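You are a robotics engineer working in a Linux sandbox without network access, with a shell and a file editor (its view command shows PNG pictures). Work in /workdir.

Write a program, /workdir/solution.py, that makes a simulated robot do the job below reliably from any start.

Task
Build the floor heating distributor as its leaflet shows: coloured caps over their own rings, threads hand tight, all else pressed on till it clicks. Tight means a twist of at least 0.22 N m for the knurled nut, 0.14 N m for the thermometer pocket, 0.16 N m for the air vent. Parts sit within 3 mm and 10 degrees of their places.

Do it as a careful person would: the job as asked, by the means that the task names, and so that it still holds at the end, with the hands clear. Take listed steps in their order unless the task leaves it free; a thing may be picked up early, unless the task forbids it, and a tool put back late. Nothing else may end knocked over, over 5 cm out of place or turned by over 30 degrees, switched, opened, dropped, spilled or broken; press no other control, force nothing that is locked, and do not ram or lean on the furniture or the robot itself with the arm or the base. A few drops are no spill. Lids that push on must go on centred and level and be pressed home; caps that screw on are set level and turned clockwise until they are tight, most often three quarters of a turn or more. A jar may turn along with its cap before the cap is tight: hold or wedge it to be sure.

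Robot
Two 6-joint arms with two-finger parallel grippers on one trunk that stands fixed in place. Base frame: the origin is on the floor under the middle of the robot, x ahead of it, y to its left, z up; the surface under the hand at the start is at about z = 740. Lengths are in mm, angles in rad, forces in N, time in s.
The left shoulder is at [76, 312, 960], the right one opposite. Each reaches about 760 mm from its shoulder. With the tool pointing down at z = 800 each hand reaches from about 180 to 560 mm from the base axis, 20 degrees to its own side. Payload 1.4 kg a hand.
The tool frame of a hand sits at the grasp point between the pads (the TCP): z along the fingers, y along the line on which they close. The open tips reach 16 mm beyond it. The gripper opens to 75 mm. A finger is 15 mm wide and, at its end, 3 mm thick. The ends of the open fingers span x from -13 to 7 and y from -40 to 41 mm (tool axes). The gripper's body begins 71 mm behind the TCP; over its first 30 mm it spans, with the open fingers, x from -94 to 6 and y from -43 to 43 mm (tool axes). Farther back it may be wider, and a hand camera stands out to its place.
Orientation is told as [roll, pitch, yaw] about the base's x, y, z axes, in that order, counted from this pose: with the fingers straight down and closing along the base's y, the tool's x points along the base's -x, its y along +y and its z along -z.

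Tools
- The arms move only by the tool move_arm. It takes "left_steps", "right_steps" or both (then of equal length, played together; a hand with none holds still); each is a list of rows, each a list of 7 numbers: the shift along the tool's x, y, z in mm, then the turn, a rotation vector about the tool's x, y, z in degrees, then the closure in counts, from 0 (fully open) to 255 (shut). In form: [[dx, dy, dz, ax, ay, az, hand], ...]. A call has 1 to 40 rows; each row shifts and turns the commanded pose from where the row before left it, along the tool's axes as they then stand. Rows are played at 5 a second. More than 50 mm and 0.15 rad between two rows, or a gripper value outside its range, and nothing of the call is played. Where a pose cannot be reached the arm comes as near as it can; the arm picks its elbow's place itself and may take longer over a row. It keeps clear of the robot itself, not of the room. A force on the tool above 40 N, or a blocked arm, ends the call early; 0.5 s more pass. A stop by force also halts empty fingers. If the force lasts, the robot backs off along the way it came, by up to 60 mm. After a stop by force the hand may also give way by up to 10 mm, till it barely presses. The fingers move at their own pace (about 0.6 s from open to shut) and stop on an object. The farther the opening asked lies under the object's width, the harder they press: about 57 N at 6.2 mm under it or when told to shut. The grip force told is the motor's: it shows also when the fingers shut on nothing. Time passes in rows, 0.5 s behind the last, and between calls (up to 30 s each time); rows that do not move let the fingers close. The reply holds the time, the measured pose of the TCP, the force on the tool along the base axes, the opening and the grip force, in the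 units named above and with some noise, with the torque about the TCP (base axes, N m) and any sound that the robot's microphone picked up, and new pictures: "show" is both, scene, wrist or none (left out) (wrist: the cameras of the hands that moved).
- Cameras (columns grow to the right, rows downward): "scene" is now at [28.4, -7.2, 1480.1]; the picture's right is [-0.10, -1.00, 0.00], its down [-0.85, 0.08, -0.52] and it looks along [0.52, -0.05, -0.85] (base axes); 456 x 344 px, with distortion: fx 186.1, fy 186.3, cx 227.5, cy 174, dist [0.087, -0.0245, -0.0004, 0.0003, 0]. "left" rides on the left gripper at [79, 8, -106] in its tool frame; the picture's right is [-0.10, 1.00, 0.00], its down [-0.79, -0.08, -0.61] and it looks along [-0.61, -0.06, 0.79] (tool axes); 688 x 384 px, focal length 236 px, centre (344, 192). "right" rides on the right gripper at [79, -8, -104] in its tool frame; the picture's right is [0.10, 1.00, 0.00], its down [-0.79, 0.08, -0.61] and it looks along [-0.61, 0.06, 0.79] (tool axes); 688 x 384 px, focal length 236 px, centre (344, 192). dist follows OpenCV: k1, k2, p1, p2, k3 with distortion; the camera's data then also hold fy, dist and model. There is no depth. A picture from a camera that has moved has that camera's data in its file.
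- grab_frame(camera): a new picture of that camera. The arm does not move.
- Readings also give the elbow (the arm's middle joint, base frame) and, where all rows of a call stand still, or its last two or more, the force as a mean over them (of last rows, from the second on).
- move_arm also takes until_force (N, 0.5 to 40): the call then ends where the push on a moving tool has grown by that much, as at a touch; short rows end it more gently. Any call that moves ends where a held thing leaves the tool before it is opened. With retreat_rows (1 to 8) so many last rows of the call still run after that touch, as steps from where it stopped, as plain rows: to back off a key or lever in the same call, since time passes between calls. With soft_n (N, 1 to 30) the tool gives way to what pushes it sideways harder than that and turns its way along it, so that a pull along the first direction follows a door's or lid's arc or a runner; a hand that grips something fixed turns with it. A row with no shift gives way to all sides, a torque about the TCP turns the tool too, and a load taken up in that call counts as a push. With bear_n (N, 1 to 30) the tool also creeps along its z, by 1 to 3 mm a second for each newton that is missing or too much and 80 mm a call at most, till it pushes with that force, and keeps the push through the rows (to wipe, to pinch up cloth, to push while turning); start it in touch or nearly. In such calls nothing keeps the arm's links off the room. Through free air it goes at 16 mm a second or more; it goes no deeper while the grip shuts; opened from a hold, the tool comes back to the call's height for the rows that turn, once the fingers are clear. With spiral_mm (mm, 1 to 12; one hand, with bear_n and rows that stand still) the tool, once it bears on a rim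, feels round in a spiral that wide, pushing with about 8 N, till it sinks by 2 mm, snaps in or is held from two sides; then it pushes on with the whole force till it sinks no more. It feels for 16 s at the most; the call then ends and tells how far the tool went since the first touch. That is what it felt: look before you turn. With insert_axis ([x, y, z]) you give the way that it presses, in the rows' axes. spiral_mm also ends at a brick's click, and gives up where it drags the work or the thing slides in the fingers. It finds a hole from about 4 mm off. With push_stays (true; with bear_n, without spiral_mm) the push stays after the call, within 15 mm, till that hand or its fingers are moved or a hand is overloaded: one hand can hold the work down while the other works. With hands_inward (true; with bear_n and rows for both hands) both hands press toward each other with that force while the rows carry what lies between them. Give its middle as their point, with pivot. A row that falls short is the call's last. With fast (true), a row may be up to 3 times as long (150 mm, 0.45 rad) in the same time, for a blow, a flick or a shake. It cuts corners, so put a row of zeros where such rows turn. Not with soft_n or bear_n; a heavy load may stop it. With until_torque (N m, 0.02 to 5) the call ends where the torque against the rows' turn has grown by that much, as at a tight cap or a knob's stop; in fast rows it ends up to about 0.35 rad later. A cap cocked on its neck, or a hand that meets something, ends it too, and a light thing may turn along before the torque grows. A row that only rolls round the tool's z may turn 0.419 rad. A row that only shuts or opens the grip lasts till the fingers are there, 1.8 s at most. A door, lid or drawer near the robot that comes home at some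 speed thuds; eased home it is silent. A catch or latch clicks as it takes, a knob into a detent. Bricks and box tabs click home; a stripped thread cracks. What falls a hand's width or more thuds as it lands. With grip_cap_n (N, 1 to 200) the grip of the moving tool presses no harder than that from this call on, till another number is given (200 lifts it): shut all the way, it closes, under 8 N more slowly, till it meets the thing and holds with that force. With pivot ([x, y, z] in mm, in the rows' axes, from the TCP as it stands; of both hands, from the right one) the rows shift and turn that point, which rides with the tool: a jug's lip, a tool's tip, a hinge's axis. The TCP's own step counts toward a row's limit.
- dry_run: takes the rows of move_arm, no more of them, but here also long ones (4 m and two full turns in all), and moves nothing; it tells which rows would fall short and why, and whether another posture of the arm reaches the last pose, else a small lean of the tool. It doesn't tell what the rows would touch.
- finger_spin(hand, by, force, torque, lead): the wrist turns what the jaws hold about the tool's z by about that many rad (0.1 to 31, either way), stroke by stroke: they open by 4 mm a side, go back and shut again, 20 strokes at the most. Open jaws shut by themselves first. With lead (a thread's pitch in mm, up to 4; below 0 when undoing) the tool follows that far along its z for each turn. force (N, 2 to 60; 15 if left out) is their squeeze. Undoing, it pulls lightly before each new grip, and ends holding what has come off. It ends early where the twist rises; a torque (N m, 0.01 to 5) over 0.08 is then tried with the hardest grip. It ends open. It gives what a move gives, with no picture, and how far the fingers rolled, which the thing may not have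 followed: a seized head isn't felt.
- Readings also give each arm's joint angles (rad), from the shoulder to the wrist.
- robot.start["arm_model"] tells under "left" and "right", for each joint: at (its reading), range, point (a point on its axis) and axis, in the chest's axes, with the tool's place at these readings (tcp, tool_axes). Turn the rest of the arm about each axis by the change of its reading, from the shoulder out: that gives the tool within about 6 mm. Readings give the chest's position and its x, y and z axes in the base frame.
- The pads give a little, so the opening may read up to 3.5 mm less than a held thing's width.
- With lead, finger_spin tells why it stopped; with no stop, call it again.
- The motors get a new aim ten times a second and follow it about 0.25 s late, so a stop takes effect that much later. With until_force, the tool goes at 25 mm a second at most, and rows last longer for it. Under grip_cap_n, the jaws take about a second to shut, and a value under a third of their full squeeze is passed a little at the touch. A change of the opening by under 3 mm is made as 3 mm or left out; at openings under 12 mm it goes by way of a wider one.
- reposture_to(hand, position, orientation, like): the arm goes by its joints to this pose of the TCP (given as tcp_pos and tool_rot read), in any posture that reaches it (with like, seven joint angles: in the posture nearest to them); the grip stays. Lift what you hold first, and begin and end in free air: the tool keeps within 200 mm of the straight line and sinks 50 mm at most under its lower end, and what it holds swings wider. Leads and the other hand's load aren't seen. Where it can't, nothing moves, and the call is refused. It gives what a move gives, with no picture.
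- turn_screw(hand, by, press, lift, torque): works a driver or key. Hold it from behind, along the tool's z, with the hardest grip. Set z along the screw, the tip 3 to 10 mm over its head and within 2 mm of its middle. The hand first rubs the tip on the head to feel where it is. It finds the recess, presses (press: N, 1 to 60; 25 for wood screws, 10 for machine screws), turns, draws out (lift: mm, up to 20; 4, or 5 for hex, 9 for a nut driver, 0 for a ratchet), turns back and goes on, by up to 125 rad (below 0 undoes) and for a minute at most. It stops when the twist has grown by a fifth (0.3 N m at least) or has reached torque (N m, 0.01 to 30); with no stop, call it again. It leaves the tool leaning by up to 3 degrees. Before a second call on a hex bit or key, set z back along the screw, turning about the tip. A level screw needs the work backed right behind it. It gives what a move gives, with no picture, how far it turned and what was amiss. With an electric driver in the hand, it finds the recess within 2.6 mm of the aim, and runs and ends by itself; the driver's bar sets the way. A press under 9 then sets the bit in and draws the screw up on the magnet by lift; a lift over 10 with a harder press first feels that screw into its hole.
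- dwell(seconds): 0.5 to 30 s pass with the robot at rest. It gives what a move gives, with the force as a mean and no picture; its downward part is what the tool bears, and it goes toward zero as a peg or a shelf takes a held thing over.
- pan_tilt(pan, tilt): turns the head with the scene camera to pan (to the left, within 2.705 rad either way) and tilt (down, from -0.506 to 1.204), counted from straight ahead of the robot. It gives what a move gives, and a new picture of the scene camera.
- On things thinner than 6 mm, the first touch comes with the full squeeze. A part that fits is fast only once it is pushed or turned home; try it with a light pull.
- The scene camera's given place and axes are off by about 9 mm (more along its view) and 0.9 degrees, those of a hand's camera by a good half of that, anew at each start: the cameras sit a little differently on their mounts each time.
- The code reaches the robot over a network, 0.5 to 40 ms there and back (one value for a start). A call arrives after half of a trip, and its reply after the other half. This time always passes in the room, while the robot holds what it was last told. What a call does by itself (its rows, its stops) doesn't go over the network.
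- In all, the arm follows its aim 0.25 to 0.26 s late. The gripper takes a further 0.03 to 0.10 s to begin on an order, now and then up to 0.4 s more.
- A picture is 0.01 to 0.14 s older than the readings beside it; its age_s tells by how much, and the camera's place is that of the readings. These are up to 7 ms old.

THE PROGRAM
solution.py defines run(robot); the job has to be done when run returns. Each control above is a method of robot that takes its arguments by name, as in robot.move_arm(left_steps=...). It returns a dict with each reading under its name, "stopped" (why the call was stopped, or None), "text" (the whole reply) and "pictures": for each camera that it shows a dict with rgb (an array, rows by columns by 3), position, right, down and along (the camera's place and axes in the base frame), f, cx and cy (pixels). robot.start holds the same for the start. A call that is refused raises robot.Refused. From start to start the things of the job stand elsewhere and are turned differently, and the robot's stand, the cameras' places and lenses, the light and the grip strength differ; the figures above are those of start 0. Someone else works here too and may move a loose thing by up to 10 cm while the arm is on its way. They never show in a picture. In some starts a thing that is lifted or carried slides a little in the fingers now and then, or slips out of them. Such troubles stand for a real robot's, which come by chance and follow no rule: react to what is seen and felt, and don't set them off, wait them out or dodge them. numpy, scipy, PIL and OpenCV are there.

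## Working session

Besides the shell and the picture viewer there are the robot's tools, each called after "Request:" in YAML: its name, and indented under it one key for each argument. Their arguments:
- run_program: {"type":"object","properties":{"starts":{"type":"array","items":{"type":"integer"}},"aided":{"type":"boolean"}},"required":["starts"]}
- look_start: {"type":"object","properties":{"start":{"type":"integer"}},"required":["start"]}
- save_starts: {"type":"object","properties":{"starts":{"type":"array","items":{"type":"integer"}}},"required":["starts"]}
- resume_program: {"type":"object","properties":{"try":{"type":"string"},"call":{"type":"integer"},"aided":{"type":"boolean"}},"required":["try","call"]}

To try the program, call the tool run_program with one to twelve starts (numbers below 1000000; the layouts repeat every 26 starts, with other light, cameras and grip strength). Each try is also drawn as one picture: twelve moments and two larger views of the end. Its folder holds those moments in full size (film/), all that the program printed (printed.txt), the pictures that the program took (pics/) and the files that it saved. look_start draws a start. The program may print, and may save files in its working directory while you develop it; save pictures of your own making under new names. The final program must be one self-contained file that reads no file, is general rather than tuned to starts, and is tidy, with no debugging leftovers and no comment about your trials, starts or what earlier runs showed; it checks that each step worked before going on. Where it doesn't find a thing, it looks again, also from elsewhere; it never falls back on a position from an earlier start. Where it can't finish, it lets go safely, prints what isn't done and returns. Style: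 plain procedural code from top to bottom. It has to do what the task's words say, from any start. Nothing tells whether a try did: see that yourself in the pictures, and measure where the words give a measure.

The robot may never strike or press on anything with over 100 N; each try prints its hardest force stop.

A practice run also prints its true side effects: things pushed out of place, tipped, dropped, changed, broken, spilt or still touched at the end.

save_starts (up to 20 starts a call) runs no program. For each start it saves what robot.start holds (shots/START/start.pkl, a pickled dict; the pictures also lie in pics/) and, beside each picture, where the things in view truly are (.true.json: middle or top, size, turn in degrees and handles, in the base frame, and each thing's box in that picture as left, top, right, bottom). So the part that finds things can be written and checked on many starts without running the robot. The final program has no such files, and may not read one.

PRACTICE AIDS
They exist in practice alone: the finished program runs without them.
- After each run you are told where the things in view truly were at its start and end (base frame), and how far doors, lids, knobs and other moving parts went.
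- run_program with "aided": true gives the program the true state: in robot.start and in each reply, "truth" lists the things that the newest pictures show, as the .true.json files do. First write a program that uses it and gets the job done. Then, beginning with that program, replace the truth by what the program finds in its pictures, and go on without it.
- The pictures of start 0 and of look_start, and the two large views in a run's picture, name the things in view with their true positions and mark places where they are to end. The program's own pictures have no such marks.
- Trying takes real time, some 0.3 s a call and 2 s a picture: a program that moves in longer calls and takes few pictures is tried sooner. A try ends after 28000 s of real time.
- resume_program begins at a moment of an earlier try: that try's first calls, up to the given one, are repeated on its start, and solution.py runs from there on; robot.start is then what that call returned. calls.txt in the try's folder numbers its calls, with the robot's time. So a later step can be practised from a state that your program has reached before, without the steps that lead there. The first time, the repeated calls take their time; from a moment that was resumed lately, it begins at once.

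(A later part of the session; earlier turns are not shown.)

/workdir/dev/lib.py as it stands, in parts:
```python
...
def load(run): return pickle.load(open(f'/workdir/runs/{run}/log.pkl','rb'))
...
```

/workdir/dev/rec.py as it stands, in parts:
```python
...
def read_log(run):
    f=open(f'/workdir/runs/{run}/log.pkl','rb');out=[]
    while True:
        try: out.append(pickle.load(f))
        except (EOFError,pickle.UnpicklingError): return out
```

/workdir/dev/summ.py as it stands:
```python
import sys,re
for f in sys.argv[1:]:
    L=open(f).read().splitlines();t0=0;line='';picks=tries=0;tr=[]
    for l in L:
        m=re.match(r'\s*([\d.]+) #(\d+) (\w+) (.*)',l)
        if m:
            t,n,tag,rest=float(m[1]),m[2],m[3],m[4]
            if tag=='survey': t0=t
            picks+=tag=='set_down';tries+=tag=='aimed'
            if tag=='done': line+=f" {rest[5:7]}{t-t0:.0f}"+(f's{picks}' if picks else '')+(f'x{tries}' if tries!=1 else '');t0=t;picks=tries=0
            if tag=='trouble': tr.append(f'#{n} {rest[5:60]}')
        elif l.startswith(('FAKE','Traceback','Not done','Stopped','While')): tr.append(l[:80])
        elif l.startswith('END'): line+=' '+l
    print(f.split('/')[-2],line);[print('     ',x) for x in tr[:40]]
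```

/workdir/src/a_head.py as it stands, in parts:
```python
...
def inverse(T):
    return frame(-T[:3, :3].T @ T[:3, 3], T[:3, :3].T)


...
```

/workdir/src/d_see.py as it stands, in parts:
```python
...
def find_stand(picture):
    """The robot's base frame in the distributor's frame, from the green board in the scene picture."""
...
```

Request:
run_program:
  starts: [26,27,28,29,30,31,32,33,34,35,49,51]
  aided: true

```text
start 26: the program ran to its end; ended at 1993 s after 1031 calls; force stops 0; side effects: none; picture: runs/020_start26/film.png
truly, at the start (base frame, mm): valve insert middle [700.0, 298.0, 779.0], turned 93.0 degrees; valve insert middle [658.0, 429.0, 770.0], turned -64.0 degrees; valve insert middle [697.0, 381.0, 779.0], turned 141.0 degrees; valve insert middle [566.0, 247.0, 779.0], turned -163.0 degrees; knurled nut middle [484.0, -433.0, 749.0], turned -64.0 degrees; knurled nut middle [563.0, -426.0, 758.0], turned -11.0 degrees; knurled nut middle [658.0, -380.0, 758.0], turned 101.0 degrees; knurled nut middle [652.0, -468.0, 758.0], turned -50.0 degrees; red valve cap middle [556.0, 4.0, 760.0], turned 162.0 degrees; yellow valve cap middle [382.0, 248.0, 751.0], turned -124.0 degrees; green valve cap middle [473.0, -140.0, 751.0], turned 67.0 degrees; blue valve cap middle [475.0, 6.0, 751.0], turned 18.0 degrees; thermometer pocket middle [485.0, 190.0, 753.0], turned -51.0 degrees; dial thermometer middle [469.0, 75.0, 762.0], turned -163.0 degrees; air vent middle [557.0, -371.0, 765.0], turned 41.0 degrees; vent cap middle [532.0, -142.0, 757.0], turned 174.0 degrees
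truly, at the end (base frame, mm): valve insert middle [690.0, -34.0, 825.0], turned -97.0 degrees; valve insert middle [689.0, -96.0, 825.0], turned 121.0 degrees; valve insert middle [689.0, 29.0, 825.0], turned -179.0 degrees; knurled nut middle [689.0, 28.0, 818.0], turned -45.0 degrees; knurled nut middle [689.0, -158.0, 818.0], turned -70.0 degrees; knurled nut middle [689.0, -96.0, 818.0], turned 100.0 degrees; knurled nut middle [689.0, -34.0, 818.0], turned -37.0 degrees; red valve cap middle [689.0, 29.0, 853.0], turned 154.0 degrees; yellow valve cap middle [690.0, -34.0, 853.0], turned -161.0 degrees; green valve cap middle [689.0, -96.0, 853.0], turned 66.0 degrees; blue valve cap middle [689.0, -158.0, 853.0], turned -6.0 degrees; thermometer pocket middle [689.0, 90.0, 798.0], turned 70.0 degrees; dial thermometer middle [689.0, 90.0, 811.0], turned -153.0 degrees; air vent middle [689.0, -220.0, 827.0], turned 174.0 degrees; butterfly handle middle [689.0, 153.0, 821.0], turned 90.0 degrees; yellow t-shirt middle [441.0, 668.0, 772.0], its own corners (two of the hem, then the upper outer ends) [[445.0, 589.0, 741.0], [437.0, 661.0, 741.0], [539.0, 717.0, 741.0], [364.0, 613.0, 741.0]], the middle of its top edge [463.0, 752.0, 745.0], 20% lying open

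start 27: the program ran to its end; ended at 1723 s after 871 calls; force stops 0; side effects: none; picture: runs/020_start27/film.png
truly, at the start (base frame, mm): valve insert middle [455.0, 412.0, 770.0], turned 47.0 degrees; valve insert middle [446.0, 189.0, 770.0], turned 15.0 degrees; valve insert middle [516.0, 296.0, 779.0], turned 49.0 degrees; valve insert middle [510.0, 246.0, 779.0], turned 179.0 degrees; knurled nut middle [577.0, -318.0, 758.0], turned -162.0 degrees; knurled nut middle [518.0, -328.0, 758.0], turned -119.0 degrees; knurled nut middle [306.0, -339.0, 749.0], turned -37.0 degrees; knurled nut middle [486.0, -436.0, 756.0], turned -71.0 degrees; red valve cap middle [426.0, 89.0, 751.0], turned -86.0 degrees; yellow valve cap middle [673.0, 369.0, 760.0], turned 77.0 degrees; green valve cap middle [390.0, -102.0, 751.0], turned 126.0 degrees; blue valve cap middle [450.0, -21.0, 751.0], turned -154.0 degrees; thermometer pocket middle [606.0, 370.0, 762.0], turned -173.0 degrees; dial thermometer middle [416.0, 316.0, 762.0], turned -180.0 degrees; air vent middle [575.0, -260.0, 785.0], turned -90.0 degrees; vent cap middle [542.0, -160.0, 757.0], turned 85.0 degrees
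truly, at the end (base frame, mm): valve insert middle [640.0, 79.0, 825.0], turned 6.0 degrees; valve insert middle [640.0, 17.0, 825.0], turned 2.0 degrees; valve insert middle [640.0, -45.0, 825.0], turned -9.0 degrees; knurled nut middle [640.0, -45.0, 818.0], turned -151.0 degrees; knurled nut middle [640.0, 17.0, 818.0], turned -96.0 degrees; knurled nut middle [640.0, 79.0, 818.0], turned -3.0 degrees; knurled nut middle [640.0, -107.0, 818.0], turned 42.0 degrees; red valve cap middle [640.0, 79.0, 853.0], turned -77.0 degrees; yellow valve cap middle [640.0, 17.0, 853.0], turned 104.0 degrees; green valve cap middle [640.0, -45.0, 853.0], turned 121.0 degrees; blue valve cap middle [640.0, -107.0, 853.0], turned -170.0 degrees; thermometer pocket middle [640.0, 141.0, 798.0], turned 151.0 degrees; dial thermometer middle [640.0, 141.0, 811.0], turned 164.0 degrees; air vent middle [640.0, -169.0, 827.0], turned -82.0 degrees; butterfly handle middle [640.0, 204.0, 821.0], turned 91.0 degrees; steel cup middle [180.0, -720.0, 779.0], turned 0.0 degrees

start 28: the program ran to its end; ended at 1802 s after 918 calls; force stops 0; side effects: none; picture: runs/020_start28/film.png
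truly, at the start (base frame, mm): valve insert middle [367.0, 463.0, 752.0], turned 52.0 degrees; valve insert middle [567.0, 395.0, 779.0], turned -16.0 degrees; valve insert middle [405.0, 198.0, 770.0], turned -131.0 degrees; valve insert middle [608.0, 465.0, 779.0], turned -179.0 degrees; knurled nut middle [457.0, -285.0, 758.0], turned -90.0 degrees; knurled nut middle [442.0, -345.0, 758.0], turned 26.0 degrees; knurled nut middle [524.0, -285.0, 758.0], turned -90.0 degrees; knurled nut middle [524.0, -352.0, 758.0], turned -90.0 degrees; red valve cap middle [369.0, 31.0, 751.0], turned -157.0 degrees; yellow valve cap middle [619.0, 385.0, 760.0], turned -114.0 degrees; green valve cap middle [374.0, -262.0, 751.0], turned -177.0 degrees; blue valve cap middle [440.0, -4.0, 760.0], turned 31.0 degrees; thermometer pocket middle [392.0, 379.0, 751.0], turned 40.0 degrees; dial thermometer middle [361.0, 349.0, 762.0], turned 84.0 degrees; air vent middle [609.0, -223.0, 765.0], turned 178.0 degrees; vent cap middle [299.0, -74.0, 748.0], turned 83.0 degrees
truly, at the end (base frame, mm): valve insert middle [591.0, -58.0, 825.0], turned 172.0 degrees; valve insert middle [591.0, 66.0, 825.0], turned -45.0 degrees; valve insert middle [590.0, 128.0, 825.0], turned -132.0 degrees; valve insert middle [591.0, 4.0, 825.0], turned 131.0 degrees; knurled nut middle [590.0, 4.0, 818.0], turned -77.0 degrees; knurled nut middle [591.0, -58.0, 818.0], turned 49.0 degrees; knurled nut middle [590.0, 128.0, 818.0], turned -74.0 degrees; knurled nut middle [590.0, 66.0, 818.0], turned -65.0 degrees; red valve cap middle [590.0, 128.0, 853.0], turned -133.0 degrees; yellow valve cap middle [591.0, 66.0, 853.0], turned -145.0 degrees; green valve cap middle [591.0,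 4.0, 853.0], turned -141.0 degrees; blue valve cap middle [591.0, -58.0, 853.0], turned 3.0 degrees; thermometer pocket middle [590.0, 190.0, 798.0], turned -100.0 degrees; dial thermometer middle [590.0, 190.0, 811.0], turned 28.0 degrees; air vent middle [591.0, -120.0, 827.0], turned -7.0 degrees; vent cap middle [591.0, -120.0, 858.0], turned 22.0 degrees

start 29: the program ran to its end; ended at 2185 s after 1071 calls; force stops 0; side effects: none; picture: runs/020_start29/film.png
truly, at the start (base frame, mm): valve insert middle [508.0, 295.0, 770.0], turned -137.0 degrees; valve insert middle [689.0, 177.0, 779.0], turned 109.0 degrees; valve insert middle [496.0, 348.0, 770.0], turned 65.0 degrees; valve insert middle [624.0, 408.0, 770.0], turned 73.0 degrees; knurled nut middle [646.0, -479.0, 758.0], turned -33.0 degrees; knurled nut middle [433.0, -499.0, 749.0], turned -49.0 degrees; knurled nut middle [516.0, -536.0, 754.0], turned 167.0 degrees; knurled nut middle [580.0, -525.0, 758.0], turned -161.0 degrees; red valve cap middle [435.0, -12.0, 751.0], turned 40.0 degrees; yellow valve cap middle [567.0, 221.0, 760.0], turned 132.0 degrees; green valve cap middle [520.0, -391.0, 757.0], turned -123.0 degrees; blue valve cap middle [482.0, -163.0, 751.0], turned 28.0 degrees; thermometer pocket middle [503.0, 202.0, 751.0], turned 100.0 degrees; dial thermometer middle [547.0, 14.0, 771.0], turned -102.0 degrees; air vent middle [663.0, -366.0, 765.0], turned 4.0 degrees; vent cap middle [447.0, -238.0, 748.0], turned 128.0 degrees
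truly, at the end (base frame, mm): valve insert middle [690.0, -22.0, 825.0], turned -159.0 degrees; valve insert middle [690.0, -84.0, 825.0], turned 30.0 degrees; knurled nut middle [690.0, -22.0, 818.0], turned -15.0 degrees; knurled nut middle [690.0, -146.0, 818.0], turned -23.0 degrees; knurled nut middle [690.0, -208.0, 818.0], turned -179.0 degrees; knurled nut middle [690.0, -84.0, 818.0], turned 178.0 degrees; red valve cap middle [690.0, -22.0, 853.0], turned 6.0 degrees; yellow valve cap middle [690.0, -84.0, 853.0], turned 102.0 degrees; green valve cap middle [690.0, -146.0, 853.0], turned -16.0 degrees; blue valve cap middle [690.0, -208.0, 853.0], turned 20.0 degrees; thermometer pocket middle [690.0, 40.0, 798.0], turned 31.0 degrees; dial thermometer middle [690.0, 40.0, 811.0], turned 16.0 degrees; air vent middle [690.0, -270.0, 827.0], turned -86.0 degrees; butterfly handle middle [690.0, 103.0, 821.0], turned 90.0 degrees; yellow t-shirt middle [441.0, 618.0, 772.0], its own corners (two of the hem, then the upper outer ends) [[445.0, 539.0, 741.0], [437.0, 611.0, 741.0], [539.0, 667.0, 741.0], [364.0, 563.0, 741.0]], the middle of its top edge [463.0, 702.0, 745.0], 20% lying open; steel cup middle [230.0, -820.0, 779.0], turned 0.0 degrees

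start 30: the program ran to its end; ended at 1812 s after 904 calls; force stops 0; side effects: none; picture: runs/020_start30/film.png
truly, at the start (base frame, mm): valve insert middle [400.0, 273.0, 752.0], turned 101.0 degrees; valve insert middle [481.0, 256.0, 779.0], turned 167.0 degrees; valve insert middle [517.0, 593.0, 770.0], turned 57.0 degrees; valve insert middle [623.0, 460.0, 779.0], turned 176.0 degrees; knurled nut middle [502.0, -334.0, 758.0], turned 51.0 degrees; knurled nut middle [348.0, -279.0, 749.0], turned -138.0 degrees; knurled nut middle [604.0, -248.0, 758.0], turned 172.0 degrees; knurled nut middle [583.0, -346.0, 756.0], turned 136.0 degrees; red valve cap middle [418.0, 160.0, 751.0], turned -85.0 degrees; yellow valve cap middle [326.0, 466.0, 751.0], turned 11.0 degrees; green valve cap middle [335.0, -100.0, 751.0], turned 171.0 degrees; blue valve cap middle [487.0, 128.0, 760.0], turned 43.0 degrees; thermometer pocket middle [491.0, 377.0, 762.0], turned 155.0 degrees; dial thermometer middle [635.0, 542.0, 771.0], turned 15.0 degrees; air vent middle [433.0, -236.0, 756.0], turned 96.0 degrees; vent cap middle [442.0, -175.0, 748.0], turned -172.0 degrees
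truly, at the end (base frame, mm): valve insert middle [640.0, -7.0, 825.0], turned 6.0 degrees; valve insert middle [640.0, 55.0, 825.0], turned 147.0 degrees; valve insert middle [640.0, 179.0, 825.0], turned 16.0 degrees; valve insert middle [639.0, 117.0, 825.0], turned 138.0 degrees; knurled nut middle [640.0, 55.0, 818.0], turned 64.0 degrees; knurled nut middle [640.0, 179.0, 818.0], turned -92.0 degrees; knurled nut middle [640.0, -7.0, 818.0], turned 157.0 degrees; knurled nut middle [640.0, 117.0, 818.0], turned -130.0 degrees; red valve cap middle [640.0, 179.0, 853.0], turned -75.0 degrees; yellow valve cap middle [639.0, 117.0, 853.0], turned -70.0 degrees; green valve cap middle [640.0, 55.0, 853.0], turned -160.0 degrees; blue valve cap middle [640.0, -7.0, 853.0], turned 25.0 degrees; thermometer pocket middle [640.0, 241.0, 798.0], turned 85.0 degrees; dial thermometer middle [640.0, 241.0, 811.0], turned -10.0 degrees; air vent middle [640.0, -69.0, 827.0], turned -158.0 degrees; vent cap middle [640.0, -69.0, 858.0], turned -171.0 degrees

start 31: the program ran to its end; ended at 1933 s after 947 calls; force stops 0; side effects: none; picture: runs/020_start31/film.png
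truly, at the start (base frame, mm): valve insert middle [698.0, 359.0, 779.0], turned 73.0 degrees; valve insert middle [514.0, 103.0, 770.0], turned 68.0 degrees; valve insert middle [486.0, 179.0, 770.0], turned 16.0 degrees; valve insert middle [513.0, 479.0, 770.0], turned 107.0 degrees; knurled nut middle [537.0, -355.0, 758.0], turned 105.0 degrees; knurled nut middle [608.0, -434.0, 758.0], turned 168.0 degrees; knurled nut middle [435.0, -372.0, 749.0], turned -92.0 degrees; knurled nut middle [653.0, -379.0, 758.0], turned -18.0 degrees; red valve cap middle [450.0, 83.0, 751.0], turned -71.0 degrees; yellow valve cap middle [374.0, 230.0, 751.0], turned 142.0 degrees; green valve cap middle [457.0, -114.0, 751.0], turned -16.0 degrees; blue valve cap middle [436.0, -16.0, 751.0], turned -37.0 degrees; thermometer pocket middle [680.0, 270.0, 762.0], turned 27.0 degrees; dial thermometer middle [626.0, 334.0, 771.0], turned 156.0 degrees; air vent middle [659.0, -318.0, 765.0], turned 70.0 degrees; butterfly handle middle [566.0, -222.0, 758.0], turned 37.0 degrees
truly, at the end (base frame, mm): valve insert middle [690.0, -108.0, 825.0], turned -96.0 degrees; valve insert middle [689.0, 78.0, 825.0], turned 70.0 degrees; valve insert middle [689.0, -46.0, 825.0], turned -6.0 degrees; valve insert middle [689.0, 16.0, 825.0], turned 57.0 degrees; knurled nut middle [689.0, 16.0, 818.0], turned 127.0 degrees; knurled nut middle [689.0, -46.0, 818.0], turned -175.0 degrees; knurled nut middle [689.0, 78.0, 818.0], turned -68.0 degrees; knurled nut middle [689.0, -108.0, 818.0], turned -58.0 degrees; red valve cap middle [689.0, 78.0, 853.0], turned -61.0 degrees; yellow valve cap middle [689.0, 16.0, 853.0], turned 169.0 degrees; green valve cap middle [689.0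, -46.0, 853.0], turned -22.0 degrees; blue valve cap middle [690.0, -108.0, 853.0], turned -60.0 degrees; thermometer pocket middle [689.0, 140.0, 798.0], turned 5.0 degrees; dial thermometer middle [689.0, 140.0, 811.0], turned -171.0 degrees; air vent middle [689.0, -170.0, 827.0], turned -153.0 degrees; vent cap middle [689.0, -170.0, 858.0], turned 87.0 degrees

start 32: the program ran to its end; ended at 1679 s after 818 calls; force stops 0; side effects: none; picture: runs/020_start32/film.png
truly, at the start (base frame, mm): valve insert middle [498.0, 355.0, 779.0], turned 33.0 degrees; valve insert middle [433.0, 317.0, 770.0], turned -161.0 degrees; valve insert middle [638.0, 458.0, 779.0], turned 92.0 degrees; valve insert middle [438.0, 195.0, 770.0], turned -38.0 degrees; knurled nut middle [297.0, -297.0, 749.0], turned 157.0 degrees; knurled nut middle [515.0, -320.0, 758.0], turned 147.0 degrees; knurled nut middle [577.0, -274.0, 758.0], turned 24.0 degrees; knurled nut middle [608.0, -395.0, 757.0], turned 14.0 degrees; red valve cap middle [525.0, 81.0, 760.0], turned 169.0 degrees; yellow valve cap middle [510.0, 165.0, 760.0], turned -90.0 degrees; green valve cap middle [330.0, -222.0, 751.0], turned 96.0 degrees; blue valve cap middle [408.0, 129.0, 751.0], turned 103.0 degrees; thermometer pocket middle [442.0, 412.0, 753.0], turned 66.0 degrees; dial thermometer middle [513.0, 466.0, 771.0], turned 60.0 degrees; air vent middle [575.0, -210.0, 785.0], turned -90.0 degrees; vent cap middle [410.0, -49.0, 748.0], turned 104.0 degrees
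truly, at the end (base frame, mm): valve insert middle [639.0, 4.0, 825.0], turned -5.0 degrees; valve insert middle [639.0, 128.0, 825.0], turned -174.0 degrees; valve insert middle [639.0, 65.0, 825.0], turned 51.0 degrees; knurled nut middle [639.0, 128.0, 818.0], turned -134.0 degrees; knurled nut middle [639.0, 66.0, 818.0], turned 158.0 degrees; knurled nut middle [639.0, 4.0, 818.0], turned 34.0 degrees; knurled nut middle [639.0, -58.0, 818.0], turned 87.0 degrees; red valve cap middle [639.0, 128.0, 853.0], turned 178.0 degrees; yellow valve cap middle [639.0, 65.0, 853.0], turned -93.0 degrees; green valve cap middle [639.0, 4.0, 853.0], turned 141.0 degrees; blue valve cap middle [639.0, -58.0, 853.0], turned 77.0 degrees; thermometer pocket middle [639.0, 190.0, 798.0], turned 80.0 degrees; dial thermometer middle [639.0, 190.0, 811.0], turned 90.0 degrees; air vent middle [639.0, -120.0, 827.0], turned -84.0 degrees; butterfly handle middle [639.0, 253.0, 821.0], turned 91.0 degrees; steel cup middle [180.0, -670.0, 779.0], turned 0.0 degrees

start 33: the program ran to its end; ended at 1731 s after 838 calls; force stops 0; side effects: none; picture: runs/020_start33/film.png
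truly, at the start (base frame, mm): valve insert middle [504.0, 419.0, 770.0], turned -114.0 degrees; valve insert middle [526.0, 274.0, 779.0], turned -157.0 degrees; valve insert middle [656.0, 323.0, 779.0], turned 146.0 degrees; valve insert middle [525.0, 119.0, 779.0], turned -28.0 degrees; knurled nut middle [598.0, -488.0, 758.0], turned 0.0 degrees; knurled nut middle [523.0, -379.0, 758.0], turned 65.0 degrees; knurled nut middle [588.0, -426.0, 758.0], turned -134.0 degrees; knurled nut middle [372.0, -382.0, 749.0], turned 157.0 degrees; red valve cap middle [384.0, -103.0, 751.0], turned 111.0 degrees; yellow valve cap middle [470.0, 269.0, 757.0], turned -178.0 degrees; green valve cap middle [391.0, -169.0, 751.0], turned -6.0 degrees; blue valve cap middle [510.0, -103.0, 760.0], turned -5.0 degrees; thermometer pocket middle [432.0, 406.0, 753.0], turned 162.0 degrees; dial thermometer middle [410.0, 334.0, 762.0], turned 142.0 degrees; air vent middle [575.0, -310.0, 785.0], turned -90.0 degrees; vent cap middle [509.0, -210.0, 757.0], turned -125.0 degrees
truly, at the end (base frame, mm): valve insert middle [639.0, -34.0, 825.0], turned -161.0 degrees; valve insert middle [638.0, 28.0, 825.0], turned -34.0 degrees; knurled nut middle [639.0, 28.0, 818.0], turned 36.0 degrees; knurled nut middle [639.0, -96.0, 818.0], turned 73.0 degrees; knurled nut middle [639.0, -34.0, 818.0], turned -111.0 degrees; knurled nut middle [639.0, -158.0, 818.0], turned -83.0 degrees; red valve cap middle [638.0, 28.0, 853.0], turned 136.0 degrees; yellow valve cap middle [639.0, -34.0, 853.0], turned 126.0 degrees; green valve cap middle [639.0, -96.0, 853.0], turned -10.0 degrees; blue valve cap middle [639.0, -158.0, 853.0], turned -11.0 degrees; thermometer pocket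 middle [639.0, 90.0, 798.0], turned 70.0 degrees; dial thermometer middle [639.0, 90.0, 811.0], turned 113.0 degrees; air vent middle [638.0, -220.0, 827.0], turned -72.0 degrees; butterfly handle middle [639.0, 153.0, 821.0], turned -90.0 degrees; yellow t-shirt middle [391.0, 668.0, 772.0], its own corners (two of the hem, then the upper outer ends) [[395.0, 589.0, 741.0], [387.0, 661.0, 741.0], [489.0, 717.0, 741.0], [314.0, 613.0, 741.0]], the middle of its top edge [413.0, 752.0, 745.0], 20% lying open; steel cup middle [180.0, -770.0, 779.0], turned 0.0 degrees

start 34: the program ran to its end; ended at 1870 s after 906 calls; force stops 0; side effects: none; picture: runs/020_start34/film.png
truly, at the start (base frame, mm): valve insert middle [701.0, 367.0, 779.0], turned -81.0 degrees; valve insert middle [463.0, 228.0, 770.0], turned 13.0 degrees; valve insert middle [476.0, 169.0, 752.0], turned -108.0 degrees; valve insert middle [473.0, 103.0, 770.0], turned 146.0 degrees; knurled nut middle [472.0, -385.0, 749.0], turned 128.0 degrees; knurled nut middle [566.0, -463.0, 758.0], turned 65.0 degrees; knurled nut middle [562.0, -378.0, 758.0], turned -146.0 degrees; knurled nut middle [624.0, -474.0, 758.0], turned 99.0 degrees; red valve cap middle [443.0, -32.0, 751.0], turned -58.0 degrees; yellow valve cap middle [422.0, 164.0, 751.0], turned -113.0 degrees; green valve cap middle [440.0, -152.0, 751.0], turned 166.0 degrees; blue valve cap middle [500.0, 36.0, 751.0], turned -23.0 degrees; thermometer pocket middle [525.0, 250.0, 754.0], turned -53.0 degrees; dial thermometer middle [460.0, 357.0, 762.0], turned -36.0 degrees; air vent middle [625.0, -310.0, 785.0], turned -90.0 degrees; vent cap middle [420.0, -216.0, 748.0], turned 144.0 degrees
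truly, at the end (base frame, mm): valve insert middle [689.0, -34.0, 825.0], turned -16.0 degrees; valve insert middle [689.0, 29.0, 825.0], turned 137.0 degrees; knurled nut middle [689.0, 29.0, 818.0], turned 163.0 degrees; knurled nut middle [689.0, -157.0, 818.0], turned 75.0 degrees; knurled nut middle [689.0, -33.0, 818.0], turned -136.0 degrees; knurled nut middle [689.0, -95.0, 818.0], turned 112.0 degrees; red valve cap middle [689.0, 29.0, 853.0], turned -40.0 degrees; yellow valve cap middle [689.0, -34.0, 853.0], turned -137.0 degrees; green valve cap middle [689.0, -95.0, 853.0], turned 165.0 degrees; blue valve cap middle [689.0, -158.0, 853.0], turned -47.0 degrees; thermometer pocket middle [690.0, 91.0, 798.0], turned 34.0 degrees; dial thermometer middle [690.0, 91.0, 812.0], turned -67.0 degrees; air vent middle [689.0, -219.0, 827.0], turned -84.0 degrees; vent cap middle [689.0, -219.0, 858.0], turned 136.0 degrees; butterfly handle middle [690.0, 154.0, 821.0], turned 90.0 degrees; yellow t-shirt middle [441.0, 668.0, 772.0], its own corners (two of the hem, then the upper outer ends) [[445.0, 589.0, 741.0], [437.0, 661.0, 741.0], [539.0, 717.0, 741.0], [364.0, 613.0, 741.0]], the middle of its top edge [463.0, 752.0, 745.0], 20% lying open

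start 35: the program ran to its end; ended at 1809 s after 894 calls; force stops 0; side effects: none; picture: runs/020_start35/film.png
truly, at the start (base frame, mm): valve insert middle [584.0, 463.0, 752.0], turned -151.0 degrees; valve insert middle [494.0, 399.0, 779.0], turned -161.0 degrees; valve insert middle [454.0, 282.0, 770.0], turned 38.0 degrees; valve insert middle [423.0, 338.0, 770.0], turned -106.0 degrees; knurled nut middle [546.0, -410.0, 758.0], turned -26.0 degrees; knurled nut middle [352.0, -429.0, 749.0], turned -82.0 degrees; knurled nut middle [415.0, -390.0, 749.0], turned 94.0 degrees; knurled nut middle [577.0, -496.0, 756.0], turned 70.0 degrees; red valve cap middle [468.0, -13.0, 757.0], turned -128.0 degrees; yellow valve cap middle [371.0, 93.0, 751.0], turned -169.0 degrees; green valve cap middle [360.0, -196.0, 751.0], turned -65.0 degrees; blue valve cap middle [382.0, -83.0, 751.0], turned 27.0 degrees; thermometer pocket middle [516.0, 273.0, 762.0], turned -109.0 degrees; dial thermometer middle [655.0, 240.0, 771.0], turned 106.0 degrees; air vent middle [575.0, -310.0, 785.0], turned -90.0 degrees; vent cap middle [432.0, -187.0, 748.0], turned 29.0 degrees
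truly, at the end (base frame, mm): valve insert middle [638.0, -95.0, 825.0], turned -180.0 degrees; valve insert middle [639.0, -34.0, 825.0], turned 10.0 degrees; valve insert middle [638.0, 28.0, 825.0], turned -137.0 degrees; knurled nut middle [638.0, -34.0, 818.0], turned -1.0 degrees; knurled nut middle [638.0, -96.0, 818.0], turned -34.0 degrees; knurled nut middle [638.0, 28.0, 818.0], turned 128.0 degrees; knurled nut middle [638.0, -158.0, 818.0], turned 137.0 degrees; red valve cap middle [638.0, 28.0, 853.0], turned -103.0 degrees; yellow valve cap middle [639.0, -34.0, 853.0], turned 167.0 degrees; green valve cap middle [638.0, -95.0, 853.0], turned -75.0 degrees; blue valve cap middle [638.0, -158.0, 853.0], turned 8.0 degrees; thermometer pocket middle [638.0, 90.0, 798.0], turned 70.0 degrees; dial thermometer middle [638.0, 90.0, 811.0], turned 92.0 degrees; air vent middle [638.0, -220.0, 827.0], turned -73.0 degrees; butterfly handle middle [638.0, 153.0, 821.0], turned -89.0 degrees; yellow t-shirt middle [391.0, 668.0, 772.0], its own corners (two of the hem, then the upper outer ends) [[395.0, 589.0, 741.0], [387.0, 661.0, 741.0], [489.0, 717.0, 741.0], [314.0, 613.0, 741.0]], the middle of its top edge [413.0, 752.0, 745.0], 20% lying open

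start 49: the program ran to its end; ended at 31 s after 22 calls; force stops 0; side effects: none; picture: runs/020_start49/film.png
truly, at the start (base frame, mm): valve insert middle [374.0, 209.0, 770.0], turned -110.0 degrees; valve insert middle [480.0, 238.0, 779.0], turned 113.0 degrees; valve insert middle [587.0, 393.0, 779.0], turned -142.0 degrees; valve insert middle [420.0, 217.0, 770.0], turned -98.0 degrees; knurled nut middle [316.0, -419.0, 749.0], turned -83.0 degrees; knurled nut middle [524.0, -398.0, 758.0], turned -147.0 degrees; knurled nut middle [375.0, -379.0, 749.0], turned 51.0 degrees; knurled nut middle [549.0, -499.0, 755.0], turned 83.0 degrees; red valve cap middle [442.0, -91.0, 760.0], turned 33.0 degrees; yellow valve cap middle [598.0, 300.0, 760.0], turned 122.0 degrees; green valve cap middle [331.0, -147.0, 751.0], turned 87.0 degrees; blue valve cap middle [440.0, -7.0, 760.0], turned 9.0 degrees; thermometer pocket middle [371.0, 145.0, 753.0], turned 0.0 degrees; dial thermometer middle [579.0, 228.0, 771.0], turned 14.0 degrees; air vent middle [525.0, -310.0, 785.0], turned -90.0 degrees; vent cap middle [318.0, -205.0, 748.0], turned -146.0 degrees
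truly, at the end (base frame, mm): valve insert middle [374.0, 209.0, 770.0], turned -110.0 degrees; valve insert middle [480.0, 238.0, 779.0], turned 113.0 degrees; valve insert middle [587.0, 393.0, 779.0], turned -142.0 degrees; valve insert middle [420.0, 217.0, 770.0], turned -98.0 degrees; knurled nut middle [316.0, -419.0, 749.0], turned -83.0 degrees; knurled nut middle [524.0, -398.0, 758.0], turned -147.0 degrees; knurled nut middle [375.0, -379.0, 749.0], turned 51.0 degrees; knurled nut middle [549.0, -499.0, 755.0], turned 83.0 degrees; red valve cap middle [442.0, -91.0, 760.0], turned 33.0 degrees; yellow valve cap middle [598.0, 300.0, 760.0], turned 122.0 degrees; green valve cap middle [331.0, -147.0, 751.0], turned 87.0 degrees; blue valve cap middle [440.0, -7.0, 760.0], turned 9.0 degrees; thermometer pocket middle [371.0, 145.0, 753.0], turned 0.0 degrees; dial thermometer middle [579.0, 228.0, 771.0], turned 14.0 degrees; air vent middle [525.0, -310.0, 785.0], turned -90.0 degrees; vent cap middle [318.0, -205.0, 748.0], turned -146.0 degrees

start 51: the program ran to its end; ended at 2122 s after 1127 calls; force stops 0; side effects: none; picture: runs/020_start51/film.png
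truly, at the start (base frame, mm): valve insert middle [418.0, 400.0, 770.0], turned 179.0 degrees; valve insert middle [535.0, 115.0, 779.0], turned 105.0 degrees; valve insert middle [651.0, 383.0, 779.0], turned -106.0 degrees; valve insert middle [626.0, 328.0, 779.0], turned 41.0 degrees; knurled nut middle [507.0, -335.0, 758.0], turned -90.0 degrees; knurled nut middle [551.0, -416.0, 758.0], turned -116.0 degrees; knurled nut middle [598.0, -349.0, 758.0], turned -116.0 degrees; knurled nut middle [374.0, -432.0, 749.0], turned 12.0 degrees; red valve cap middle [435.0, 8.0, 751.0], turned -159.0 degrees; yellow valve cap middle [410.0, 111.0, 751.0], turned -71.0 degrees; green valve cap middle [390.0, -193.0, 751.0], turned 49.0 degrees; blue valve cap middle [527.0, -40.0, 760.0], turned 121.0 degrees; thermometer pocket middle [442.0, 434.0, 751.0], turned 139.0 degrees; dial thermometer middle [443.0, 343.0, 762.0], turned -68.0 degrees; air vent middle [575.0, -260.0, 785.0], turned -90.0 degrees; vent cap middle [471.0, -180.0, 748.0], turned 86.0 degrees
truly, at the end (base frame, mm): valve insert middle [639.0, 17.0, 825.0], turned 105.0 degrees; valve insert middle [639.0, 78.0, 825.0], turned -131.0 degrees; knurled nut middle [639.0, 17.0, 818.0], turned -65.0 degrees; knurled nut middle [639.0, 79.0, 818.0], turned -84.0 degrees; knurled nut middle [639.0, -45.0, 818.0], turned -106.0 degrees; knurled nut middle [639.0, -107.0, 818.0], turned 44.0 degrees; red valve cap middle [639.0, 78.0, 853.0], turned -138.0 degrees; yellow valve cap middle [639.0, 17.0, 853.0], turned -71.0 degrees; green valve cap middle [639.0, -46.0, 853.0], turned 56.0 degrees; blue valve cap middle [639.0, -108.0, 853.0], turned 113.0 degrees; thermometer pocket middle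 [639.0, 141.0, 798.0], turned -31.0 degrees; dial thermometer middle [639.0, 141.0, 811.0], turned -91.0 degrees; air vent middle [639.0, -169.0, 827.0], turned -80.0 degrees; vent cap middle [639.0, -169.0, 858.0], turned 101.0 degrees; butterfly handle middle [640.0, 204.0, 821.0], turned 90.0 degrees; steel cup middle [180.0, -720.0, 779.0], turned 0.0 degrees
```

```bash
cd /workdir; python3 dev/summ.py runs/020_*/out.txt; cat runs/020_start49/out.txt | head -40
```

```text
020_start26  in54x2 in36 in66s1 in71s1 nu216s1 nu231 nu310s1x11 nu195x4 re45 ye58x2 gr32 bl36 po185 ve214s1 di48 ti53 ha73s1x2 END 1992.6 real 8797 cpu 69
      #462 the part does not go in
020_start27  in48 in31 in32 in54x2 nu156 nu238x4 nu191 nu184 re40 ye33 gr49x2 bl34 po237s1 ve161 di45 ti50 ha70s1 END 1722.8 real 7615 cpu 60
      #615 stopped in row 5 (left hand): the held thing left the t
020_start28  in48 in32 in33 in66s1 nu175 nu191 nu313s1x11 nu162 re41 ye33 gr35 bl46x2 po179 ve184 di44 ti60x2 ha90s2 END 1802.0 real 7823 cpu 64
      #393 the part does not go in
      #884 the part is not where it was
020_start29  in57 in67s1 in73s1 in72s1 nu212 nu200 nu189 nu221s1 re62s1 ye74s1 gr43s1 bl34 po205s1 ve215s1 di273s1 ti53 ha66s1 END 2184.6 real 9123 cpu 155
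      #890 the part is not where it was
020_start30  in48 in32 in32 in47 nu163 nu188 nu290 nu174 re78x6 ye62x4 gr36 bl43 po198s1 ve180 di47 ti53 ha70s1 END 1812.3 real 7543 cpu 60
020_start31  in48 in35 in44 in78s1 nu196s1 nu271s1x2 nu214 nu185 re44 ye51x3 gr43 bl38 po250s1 ve188 di53x2 ti57 ha69s1 END 1933.3 real 8470 cpu 73
      #677 stopped in row 5 (left hand): the held thing left the t
020_start32  in50 in32 in32 in42 nu159 nu206 nu213 nu203 re40 ye32 gr42 bl45 po196s1 ve156 di42 ti51 ha72s1 END 1678.8 real 7738 cpu 60
020_start33  in51 in35 in34 in66s1 nu168 nu213 nu199 nu180 re48 ye51 gr36 bl35 po212s1 ve155 di49 ti53 ha77s1 END 1730.9 real 7788 cpu 63
      #395 the part is not where it was
020_start34  in52 in43 in76s1 in73s1 nu221s1 nu224 nu193 nu175 re40 ye42 gr35 bl34 po225s1 ve187 di53x2 ti51 ha78s1x2 END 1869.8 real 7902 cpu 69
020_start35  in50 in33 in36 in70s1 nu170 nu230x2 nu238x4 nu183x4 re61 ye44 gr38 bl35 po226s1 ve157 di45 ti51 ha73s1 END 1808.7 real 7603 cpu 63
      #518 the part is not where it was
020_start49  END 30.6 real 68 cpu 3
      Stopped: there is no free way.
      Not done: insert, insert, insert, insert, nut, nut, nut, nut, red, yellow, green
020_start51  in132 in29 in35 in33 nu206 nu208 nu209 nu198x4 re42 ye36 gr40 bl40x2 po273s2x2 ve184 di267s1x17 ti55 ha66s1 END 2122.2 real 8654 cpu 103
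      #190 stopped in row 6 (right hand): the held thing left the 
      #651 stopped in row 6 (left hand): the held thing left the t
      #931 the part does not go in
      #1000 the part is not in its seat
Stopped: there is no free way.
Not done: insert, insert, insert, insert, nut, nut, nut, nut, red, yellow, green, blue, pocket, vent, dial, tip, handle.
END 30.6 real 68 cpu 3
```

```bash
cd /workdir; cat dev/lib.py | head -80; cat runs/020_start49/calls.txt | cut -c1-200 | tail -25; python3 - <<'EOF'
import pickle
L=pickle.load(open('/workdir/runs/020_start49/log.pkl','rb')) if False else None
EOF
cat dev/rec.py
```

```text
import re,glob,pickle,sys,os,time,json
for _f in sorted(glob.glob('/workdir/src/[a-y]_*.py')): exec(compile(re.sub('.*#FIN','',open(_f).read()),_f,'exec'))
exec(open('/workdir/dev/rec.py').read());exec(open('/workdir/dev/tail.py').read())
np.set_printoptions(precision=2,suppress=True,linewidth=200)
def sheet(ims,cols,out='/workdir/v/a.png'):
    w=max(i.shape[1] for i in ims);h=max(i.shape[0] for i in ims)
    W=np.zeros((h*((len(ims)+cols-1)//cols),w*cols,3),np.uint8)
    for k,im in enumerate(ims): W[(k//cols)*h:(k//cols)*h+im.shape[0],(k%cols)*w:(k%cols)*w+im.shape[1]]=im
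    cv2.imwrite(out,W[:,:,::-1])
def draw(view,items=(),sc=1,txt='',at=None,half=None,rot=True):
    rgb=view if isinstance(view,np.ndarray) else view.rgb;o=np.zeros(2)
    if at is not None:
        half=np.broadcast_to(half,2);o=np.round(at)-half;rgb=cv2.getRectSubPix(rgb,tuple(int(x) for x in 2*half+1),tuple(map(float,np.round(at))))
    im=cv2.resize(rgb,None,fx=sc,fy=sc,interpolation=cv2.INTER_CUBIC)
    for uv,col in items:
        for u in uv: cv2.circle(im,tuple(((u-o+.5)*sc-.5).round().astype(int)),0 if sc<5 else 1,col,-1)
    if rot: im=im[::-1,::-1].copy()
    if txt: cv2.putText(im,txt,(3,13),0,.45,(0,0,0),3);cv2.putText(im,txt,(3,13),0,.45,(255,255,0),1)
    return im
def load(run): return pickle.load(open(f'/workdir/runs/{run}/log.pkl','rb'))
def truth_all(s):
    seen={}
    for c in ['scene','left','right']:
        for t in json.load(open(f'/workdir/shots/{s%26}/pics/000_{c}.true.json'))['things']: seen[(t['name'],tuple(t['centre']))]=t
    return list(seen.values())
STAND={0:(690,-65),1:(640,-15),2:(590,35),3:(690,-115),4:(640,85),5:(690,-15),6:(640,35),7:(640,-65),8:(690,-65),9:(640,-65),10:(690,-115),11:(590,35),12:(640,35),13:(640,-65),14:(640,-15),15:(640,85),16:(590,-65),17:(690,-65),18:(590,85),19:(640,-115),20:(590,-65),21:(640,35),22:(690,-65),24:(640,35)}
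NAMES=['insert']*4+['nut']*4+list(COLOURS)+['pocket','vent','dial','tip','handle']
def parts(): return [Record(kind=KINDS[n],pose=None,arm=None,mark=0,seat=None,known=False,failed=[],cleared=0) for n in NAMES]
def looks(run):
    """call number -> Record(view as the program had it, notes that followed, truth)"""
    from PIL import Image
    L=read_log(run);files=[f for f in sorted(glob.glob(f'/workdir/runs/{run}/pics/*.png'),key=lambda f:int(os.path.basename(f).split('_')[0])) if not os.path.basename(f).startswith('000')]
    n=-1;k=0;out={};last=None
    for x in L:
        if x[0]=='note':
            if last is not None and x[2]['call']==last.n: last.notes.append((x[1],x[2]))
            continue
        n+=1
        if x[0]=='grab_frame' and k<len(files):
            last=out[n]=Record(n=n,file=files[k],pic=x[2]['pictures'][x[1]['camera']],notes=[],truth=x[2].get('truth',[]),cam=x[1]['camera'],run=run);k+=1
    return out
def view_of(l):
    from PIL import Image
    note=next(v for t,v in l.notes if t=='look');v=new_view(dict(l.pic,rgb=np.array(Image.open(l.file).convert('RGB'))))
    v.masked=cover(v,gripper(note['width']),inverse(note['mount']),3);v.camera=note['tool']@note['mount'];v.tool=note['tool'];v.mount=note['mount'];v.width=note['width']
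    v.grey=grey_of(v,np.float32([5,5,5]));return v
def true_of(l,name):
    off=np.r_[STAND[int(l.run.split('start')[1])%26],749]
    return [(np.array(t['centre'])-off,t.get('tilt'),t.get('yaw'),t) for t in l.truth if short(t['name'])==name]
def show(l,v,kind,poses,sc=5,half=45,txt=''):
    at=project(v,carry(inverse(v.camera),middle(kind,poses[0])))
    return draw(v,[(outline(Record(**{**vars(v),'masked':v.masked*False}),inverse(v.camera)@P,kind.shape,(),2.5).uv,c) for P,c in zip(poses,((255,0,0),(0,255,255),(255,255,0)))],sc,f'{l.run[4:]} #{l.n} '+txt,at,half)
1 2.7 s move_arm
2 6.1 s move_arm
3 9.8 s move_arm
4 9.8 s grab_frame
5 11.3 s move_arm
6 11.3 s grab_frame
7 13.1 s move_arm
8 13.1 s grab_frame
9 15.2 s move_arm
10 15.2 s grab_frame
11 17.4 s move_arm
12 17.4 s grab_frame
13 19.1 s move_arm
14 19.1 s grab_frame
15 20.8 s move_arm
16 20.8 s grab_frame
17 24.1 s move_arm
18 25.6 s move_arm
19 26.7 s move_arm
20 28.2 s move_arm
21 29.2 s move_arm
22 30.6 s move_arm
import pickle,sys,time,numpy as np
class Rec:
    """logs every call, without the pixels"""
    def __init__(s,robot,verbose=False):
        s.r=robot;s.start=robot.start;s.Refused=robot.Refused;s.n=0;s.last=robot.start;s.f=open('log.pkl','wb');s.put('start',{},robot.start);s.truth=[];s.time=0;s.limit=1e9
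    def put(s,n,kw,r):
        r=dict(r);r['pictures']={c:{k:v for k,v in p.items() if k!='rgb'} for c,p in r.get('pictures',{}).items()};pickle.dump((n,kw,r),s.f);s.f.flush()
    def note(s,tag,x): pickle.dump(('note',tag,x),s.f);s.f.flush()
    def __getattr__(s,n):
        def f(**kw):
            r=getattr(s.r,n)(**kw);s.n+=1;s.put(n,kw,r);s.last=r;s.time=r.get('time_s',s.time)
            for l in r['text'].splitlines():
                if l.startswith('heard'): print(f'{s.time:6.1f} #{s.n}',l,flush=True)
            if s.time>s.limit: raise TimeoutError
            if n=='grab_frame': s.truth=r.get('truth',[])
            return r
        return f
def read_log(run):
    f=open(f'/workdir/runs/{run}/log.pkl','rb');out=[]
    while True:
        try: out.append(pickle.load(f))
        except (EOFError,pickle.UnpicklingError): return out
```

View /workdir/runs/020_start49/film.png

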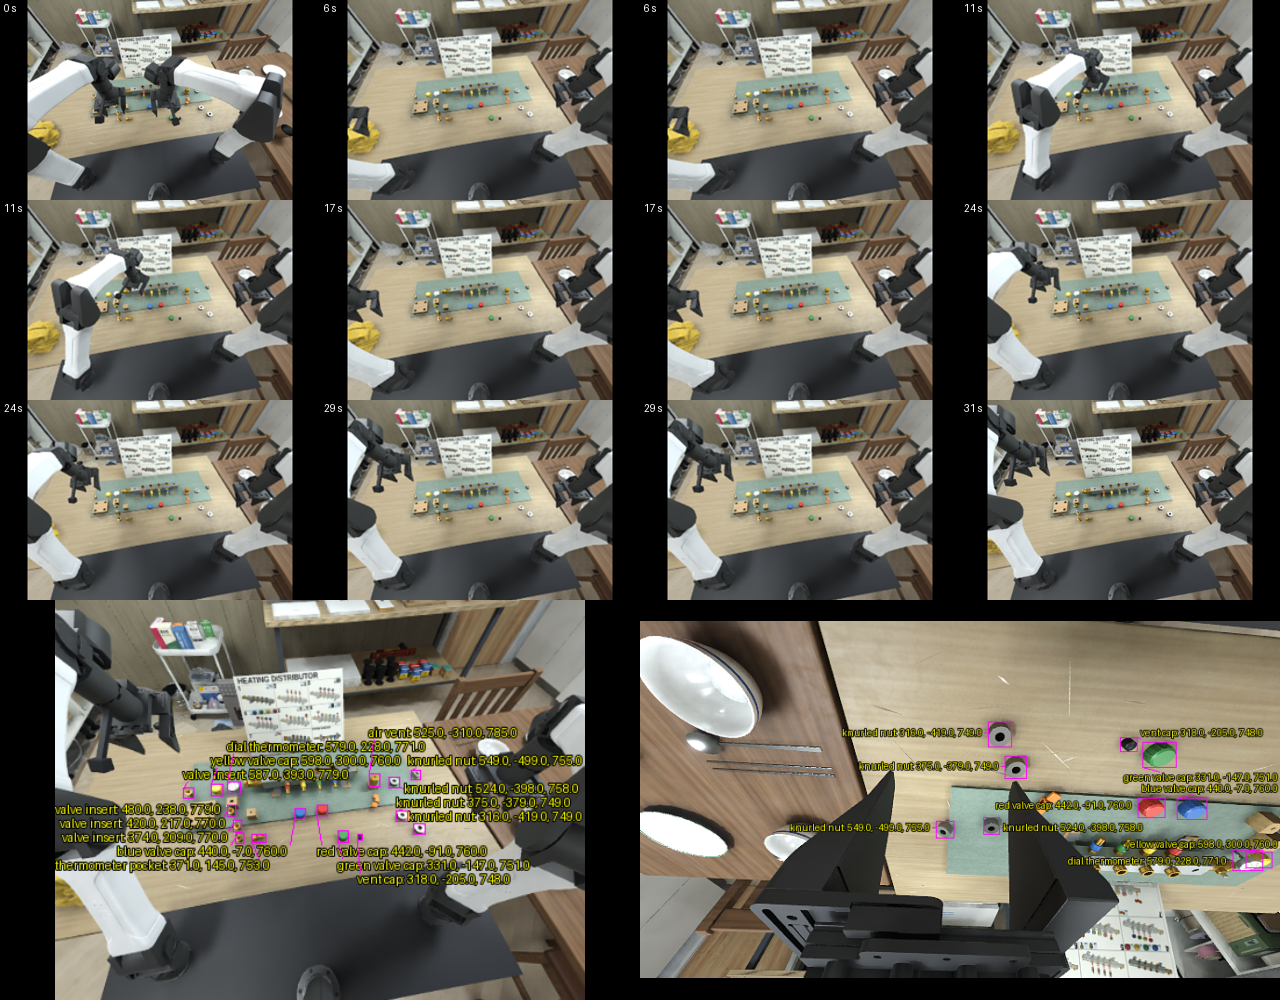

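```bash
cd /workdir; ls runs/020_start49/film runs/020_start49/pics | head -50; cd dev; cat > t30.py <<'EOF'
from lib import *
from PIL import Image
L=read_log('020_start49')
p=L[0][2]['pictures']['scene']
for f in ['pics/000_scene.png']+['film/'+x for x in sorted(os.listdir('/workdir/runs/020_start49/film'))[:4]]:
    im=np.array(Image.open('/workdir/runs/020_start49/'+f).convert('RGB'))
    S=inverse(find_stand(dict(p,rgb=im)));print(f,im.shape,S[:3,3],np.degrees(np.arctan2(S[1,0],S[0,0])))
print(L[0][2]['text'][:1500])
EOF
python3 t30.py
```

```text
runs/020_start49/film:
00_0s.png
01_6s.png
02_6s.png
03_11s.png
04_11s.png
05_17s.png
06_17s.png
07_24s.png
08_24s.png
09_29s.png
10_29s.png
11_31s.png

runs/020_start49/pics:
000_left.json
000_left.png
000_right.json
000_right.png
000_scene.json
000_scene.png
005_left.json
005_left.png
008_left.json
008_left.png
010_left.json
010_left.png
012_left.json
012_left.png
015_left.json
015_left.png
017_left.json
017_left.png
019_left.json
019_left.png
pics/000_scene.png (344, 456, 3) [ 360. -480.  749.] 1.0
film/00_0s.png (400, 640, 3) [ 395. -485.  749.] -1.0
film/01_6s.png (400, 640, 3) [ 395. -475.  749.] 0.0
film/02_6s.png (400, 640, 3) [ 395. -475.  749.] 0.0
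film/03_11s.png (400, 640, 3) [ 395. -470.  749.] -1.0
time_s: 0.0
left_tcp_pos: [295.4, 155.0, 994.4]
left_tool_rot: [-0.005, 0.0, -0.004]
left_contact_force: [0.2, 0.6, -0.2]
left_ft_torque: [-0.02, 0.01, 0.01]
left_gripper_width: 75.0
left_gripper_force: 0.0
left_joint angles: [0.476, 0.162, 0.0, 1.593, 1.384, 1.566, 0.473]
left_elbow: [115.8, 271.2, 1221.1]
right_tcp_pos: [258.7, -85.7, 994.6]
right_tool_rot: [0.002, 0.005, 0.004]
right_contact_force: [-0.4, 0.3, -0.5]
right_ft_torque: [0.02, 0.0, 0.05]
right_gripper_width: 75.0
right_gripper_force: 0.1
right_joint angles: [0.721, 0.201, 0.0, 1.546, 1.396, 1.567, 0.719]
right_elbow: [115.0, -251.9, 1218.9]
chest position: [-0.1, 0.1, 960.0]
chest axes: [[1.0, 0.0, 0.0], [0.0, 1.0, 0.0], [0.0, 0.0, 1.0]]
head pan, tilt: [-0.169, 1.009]
```

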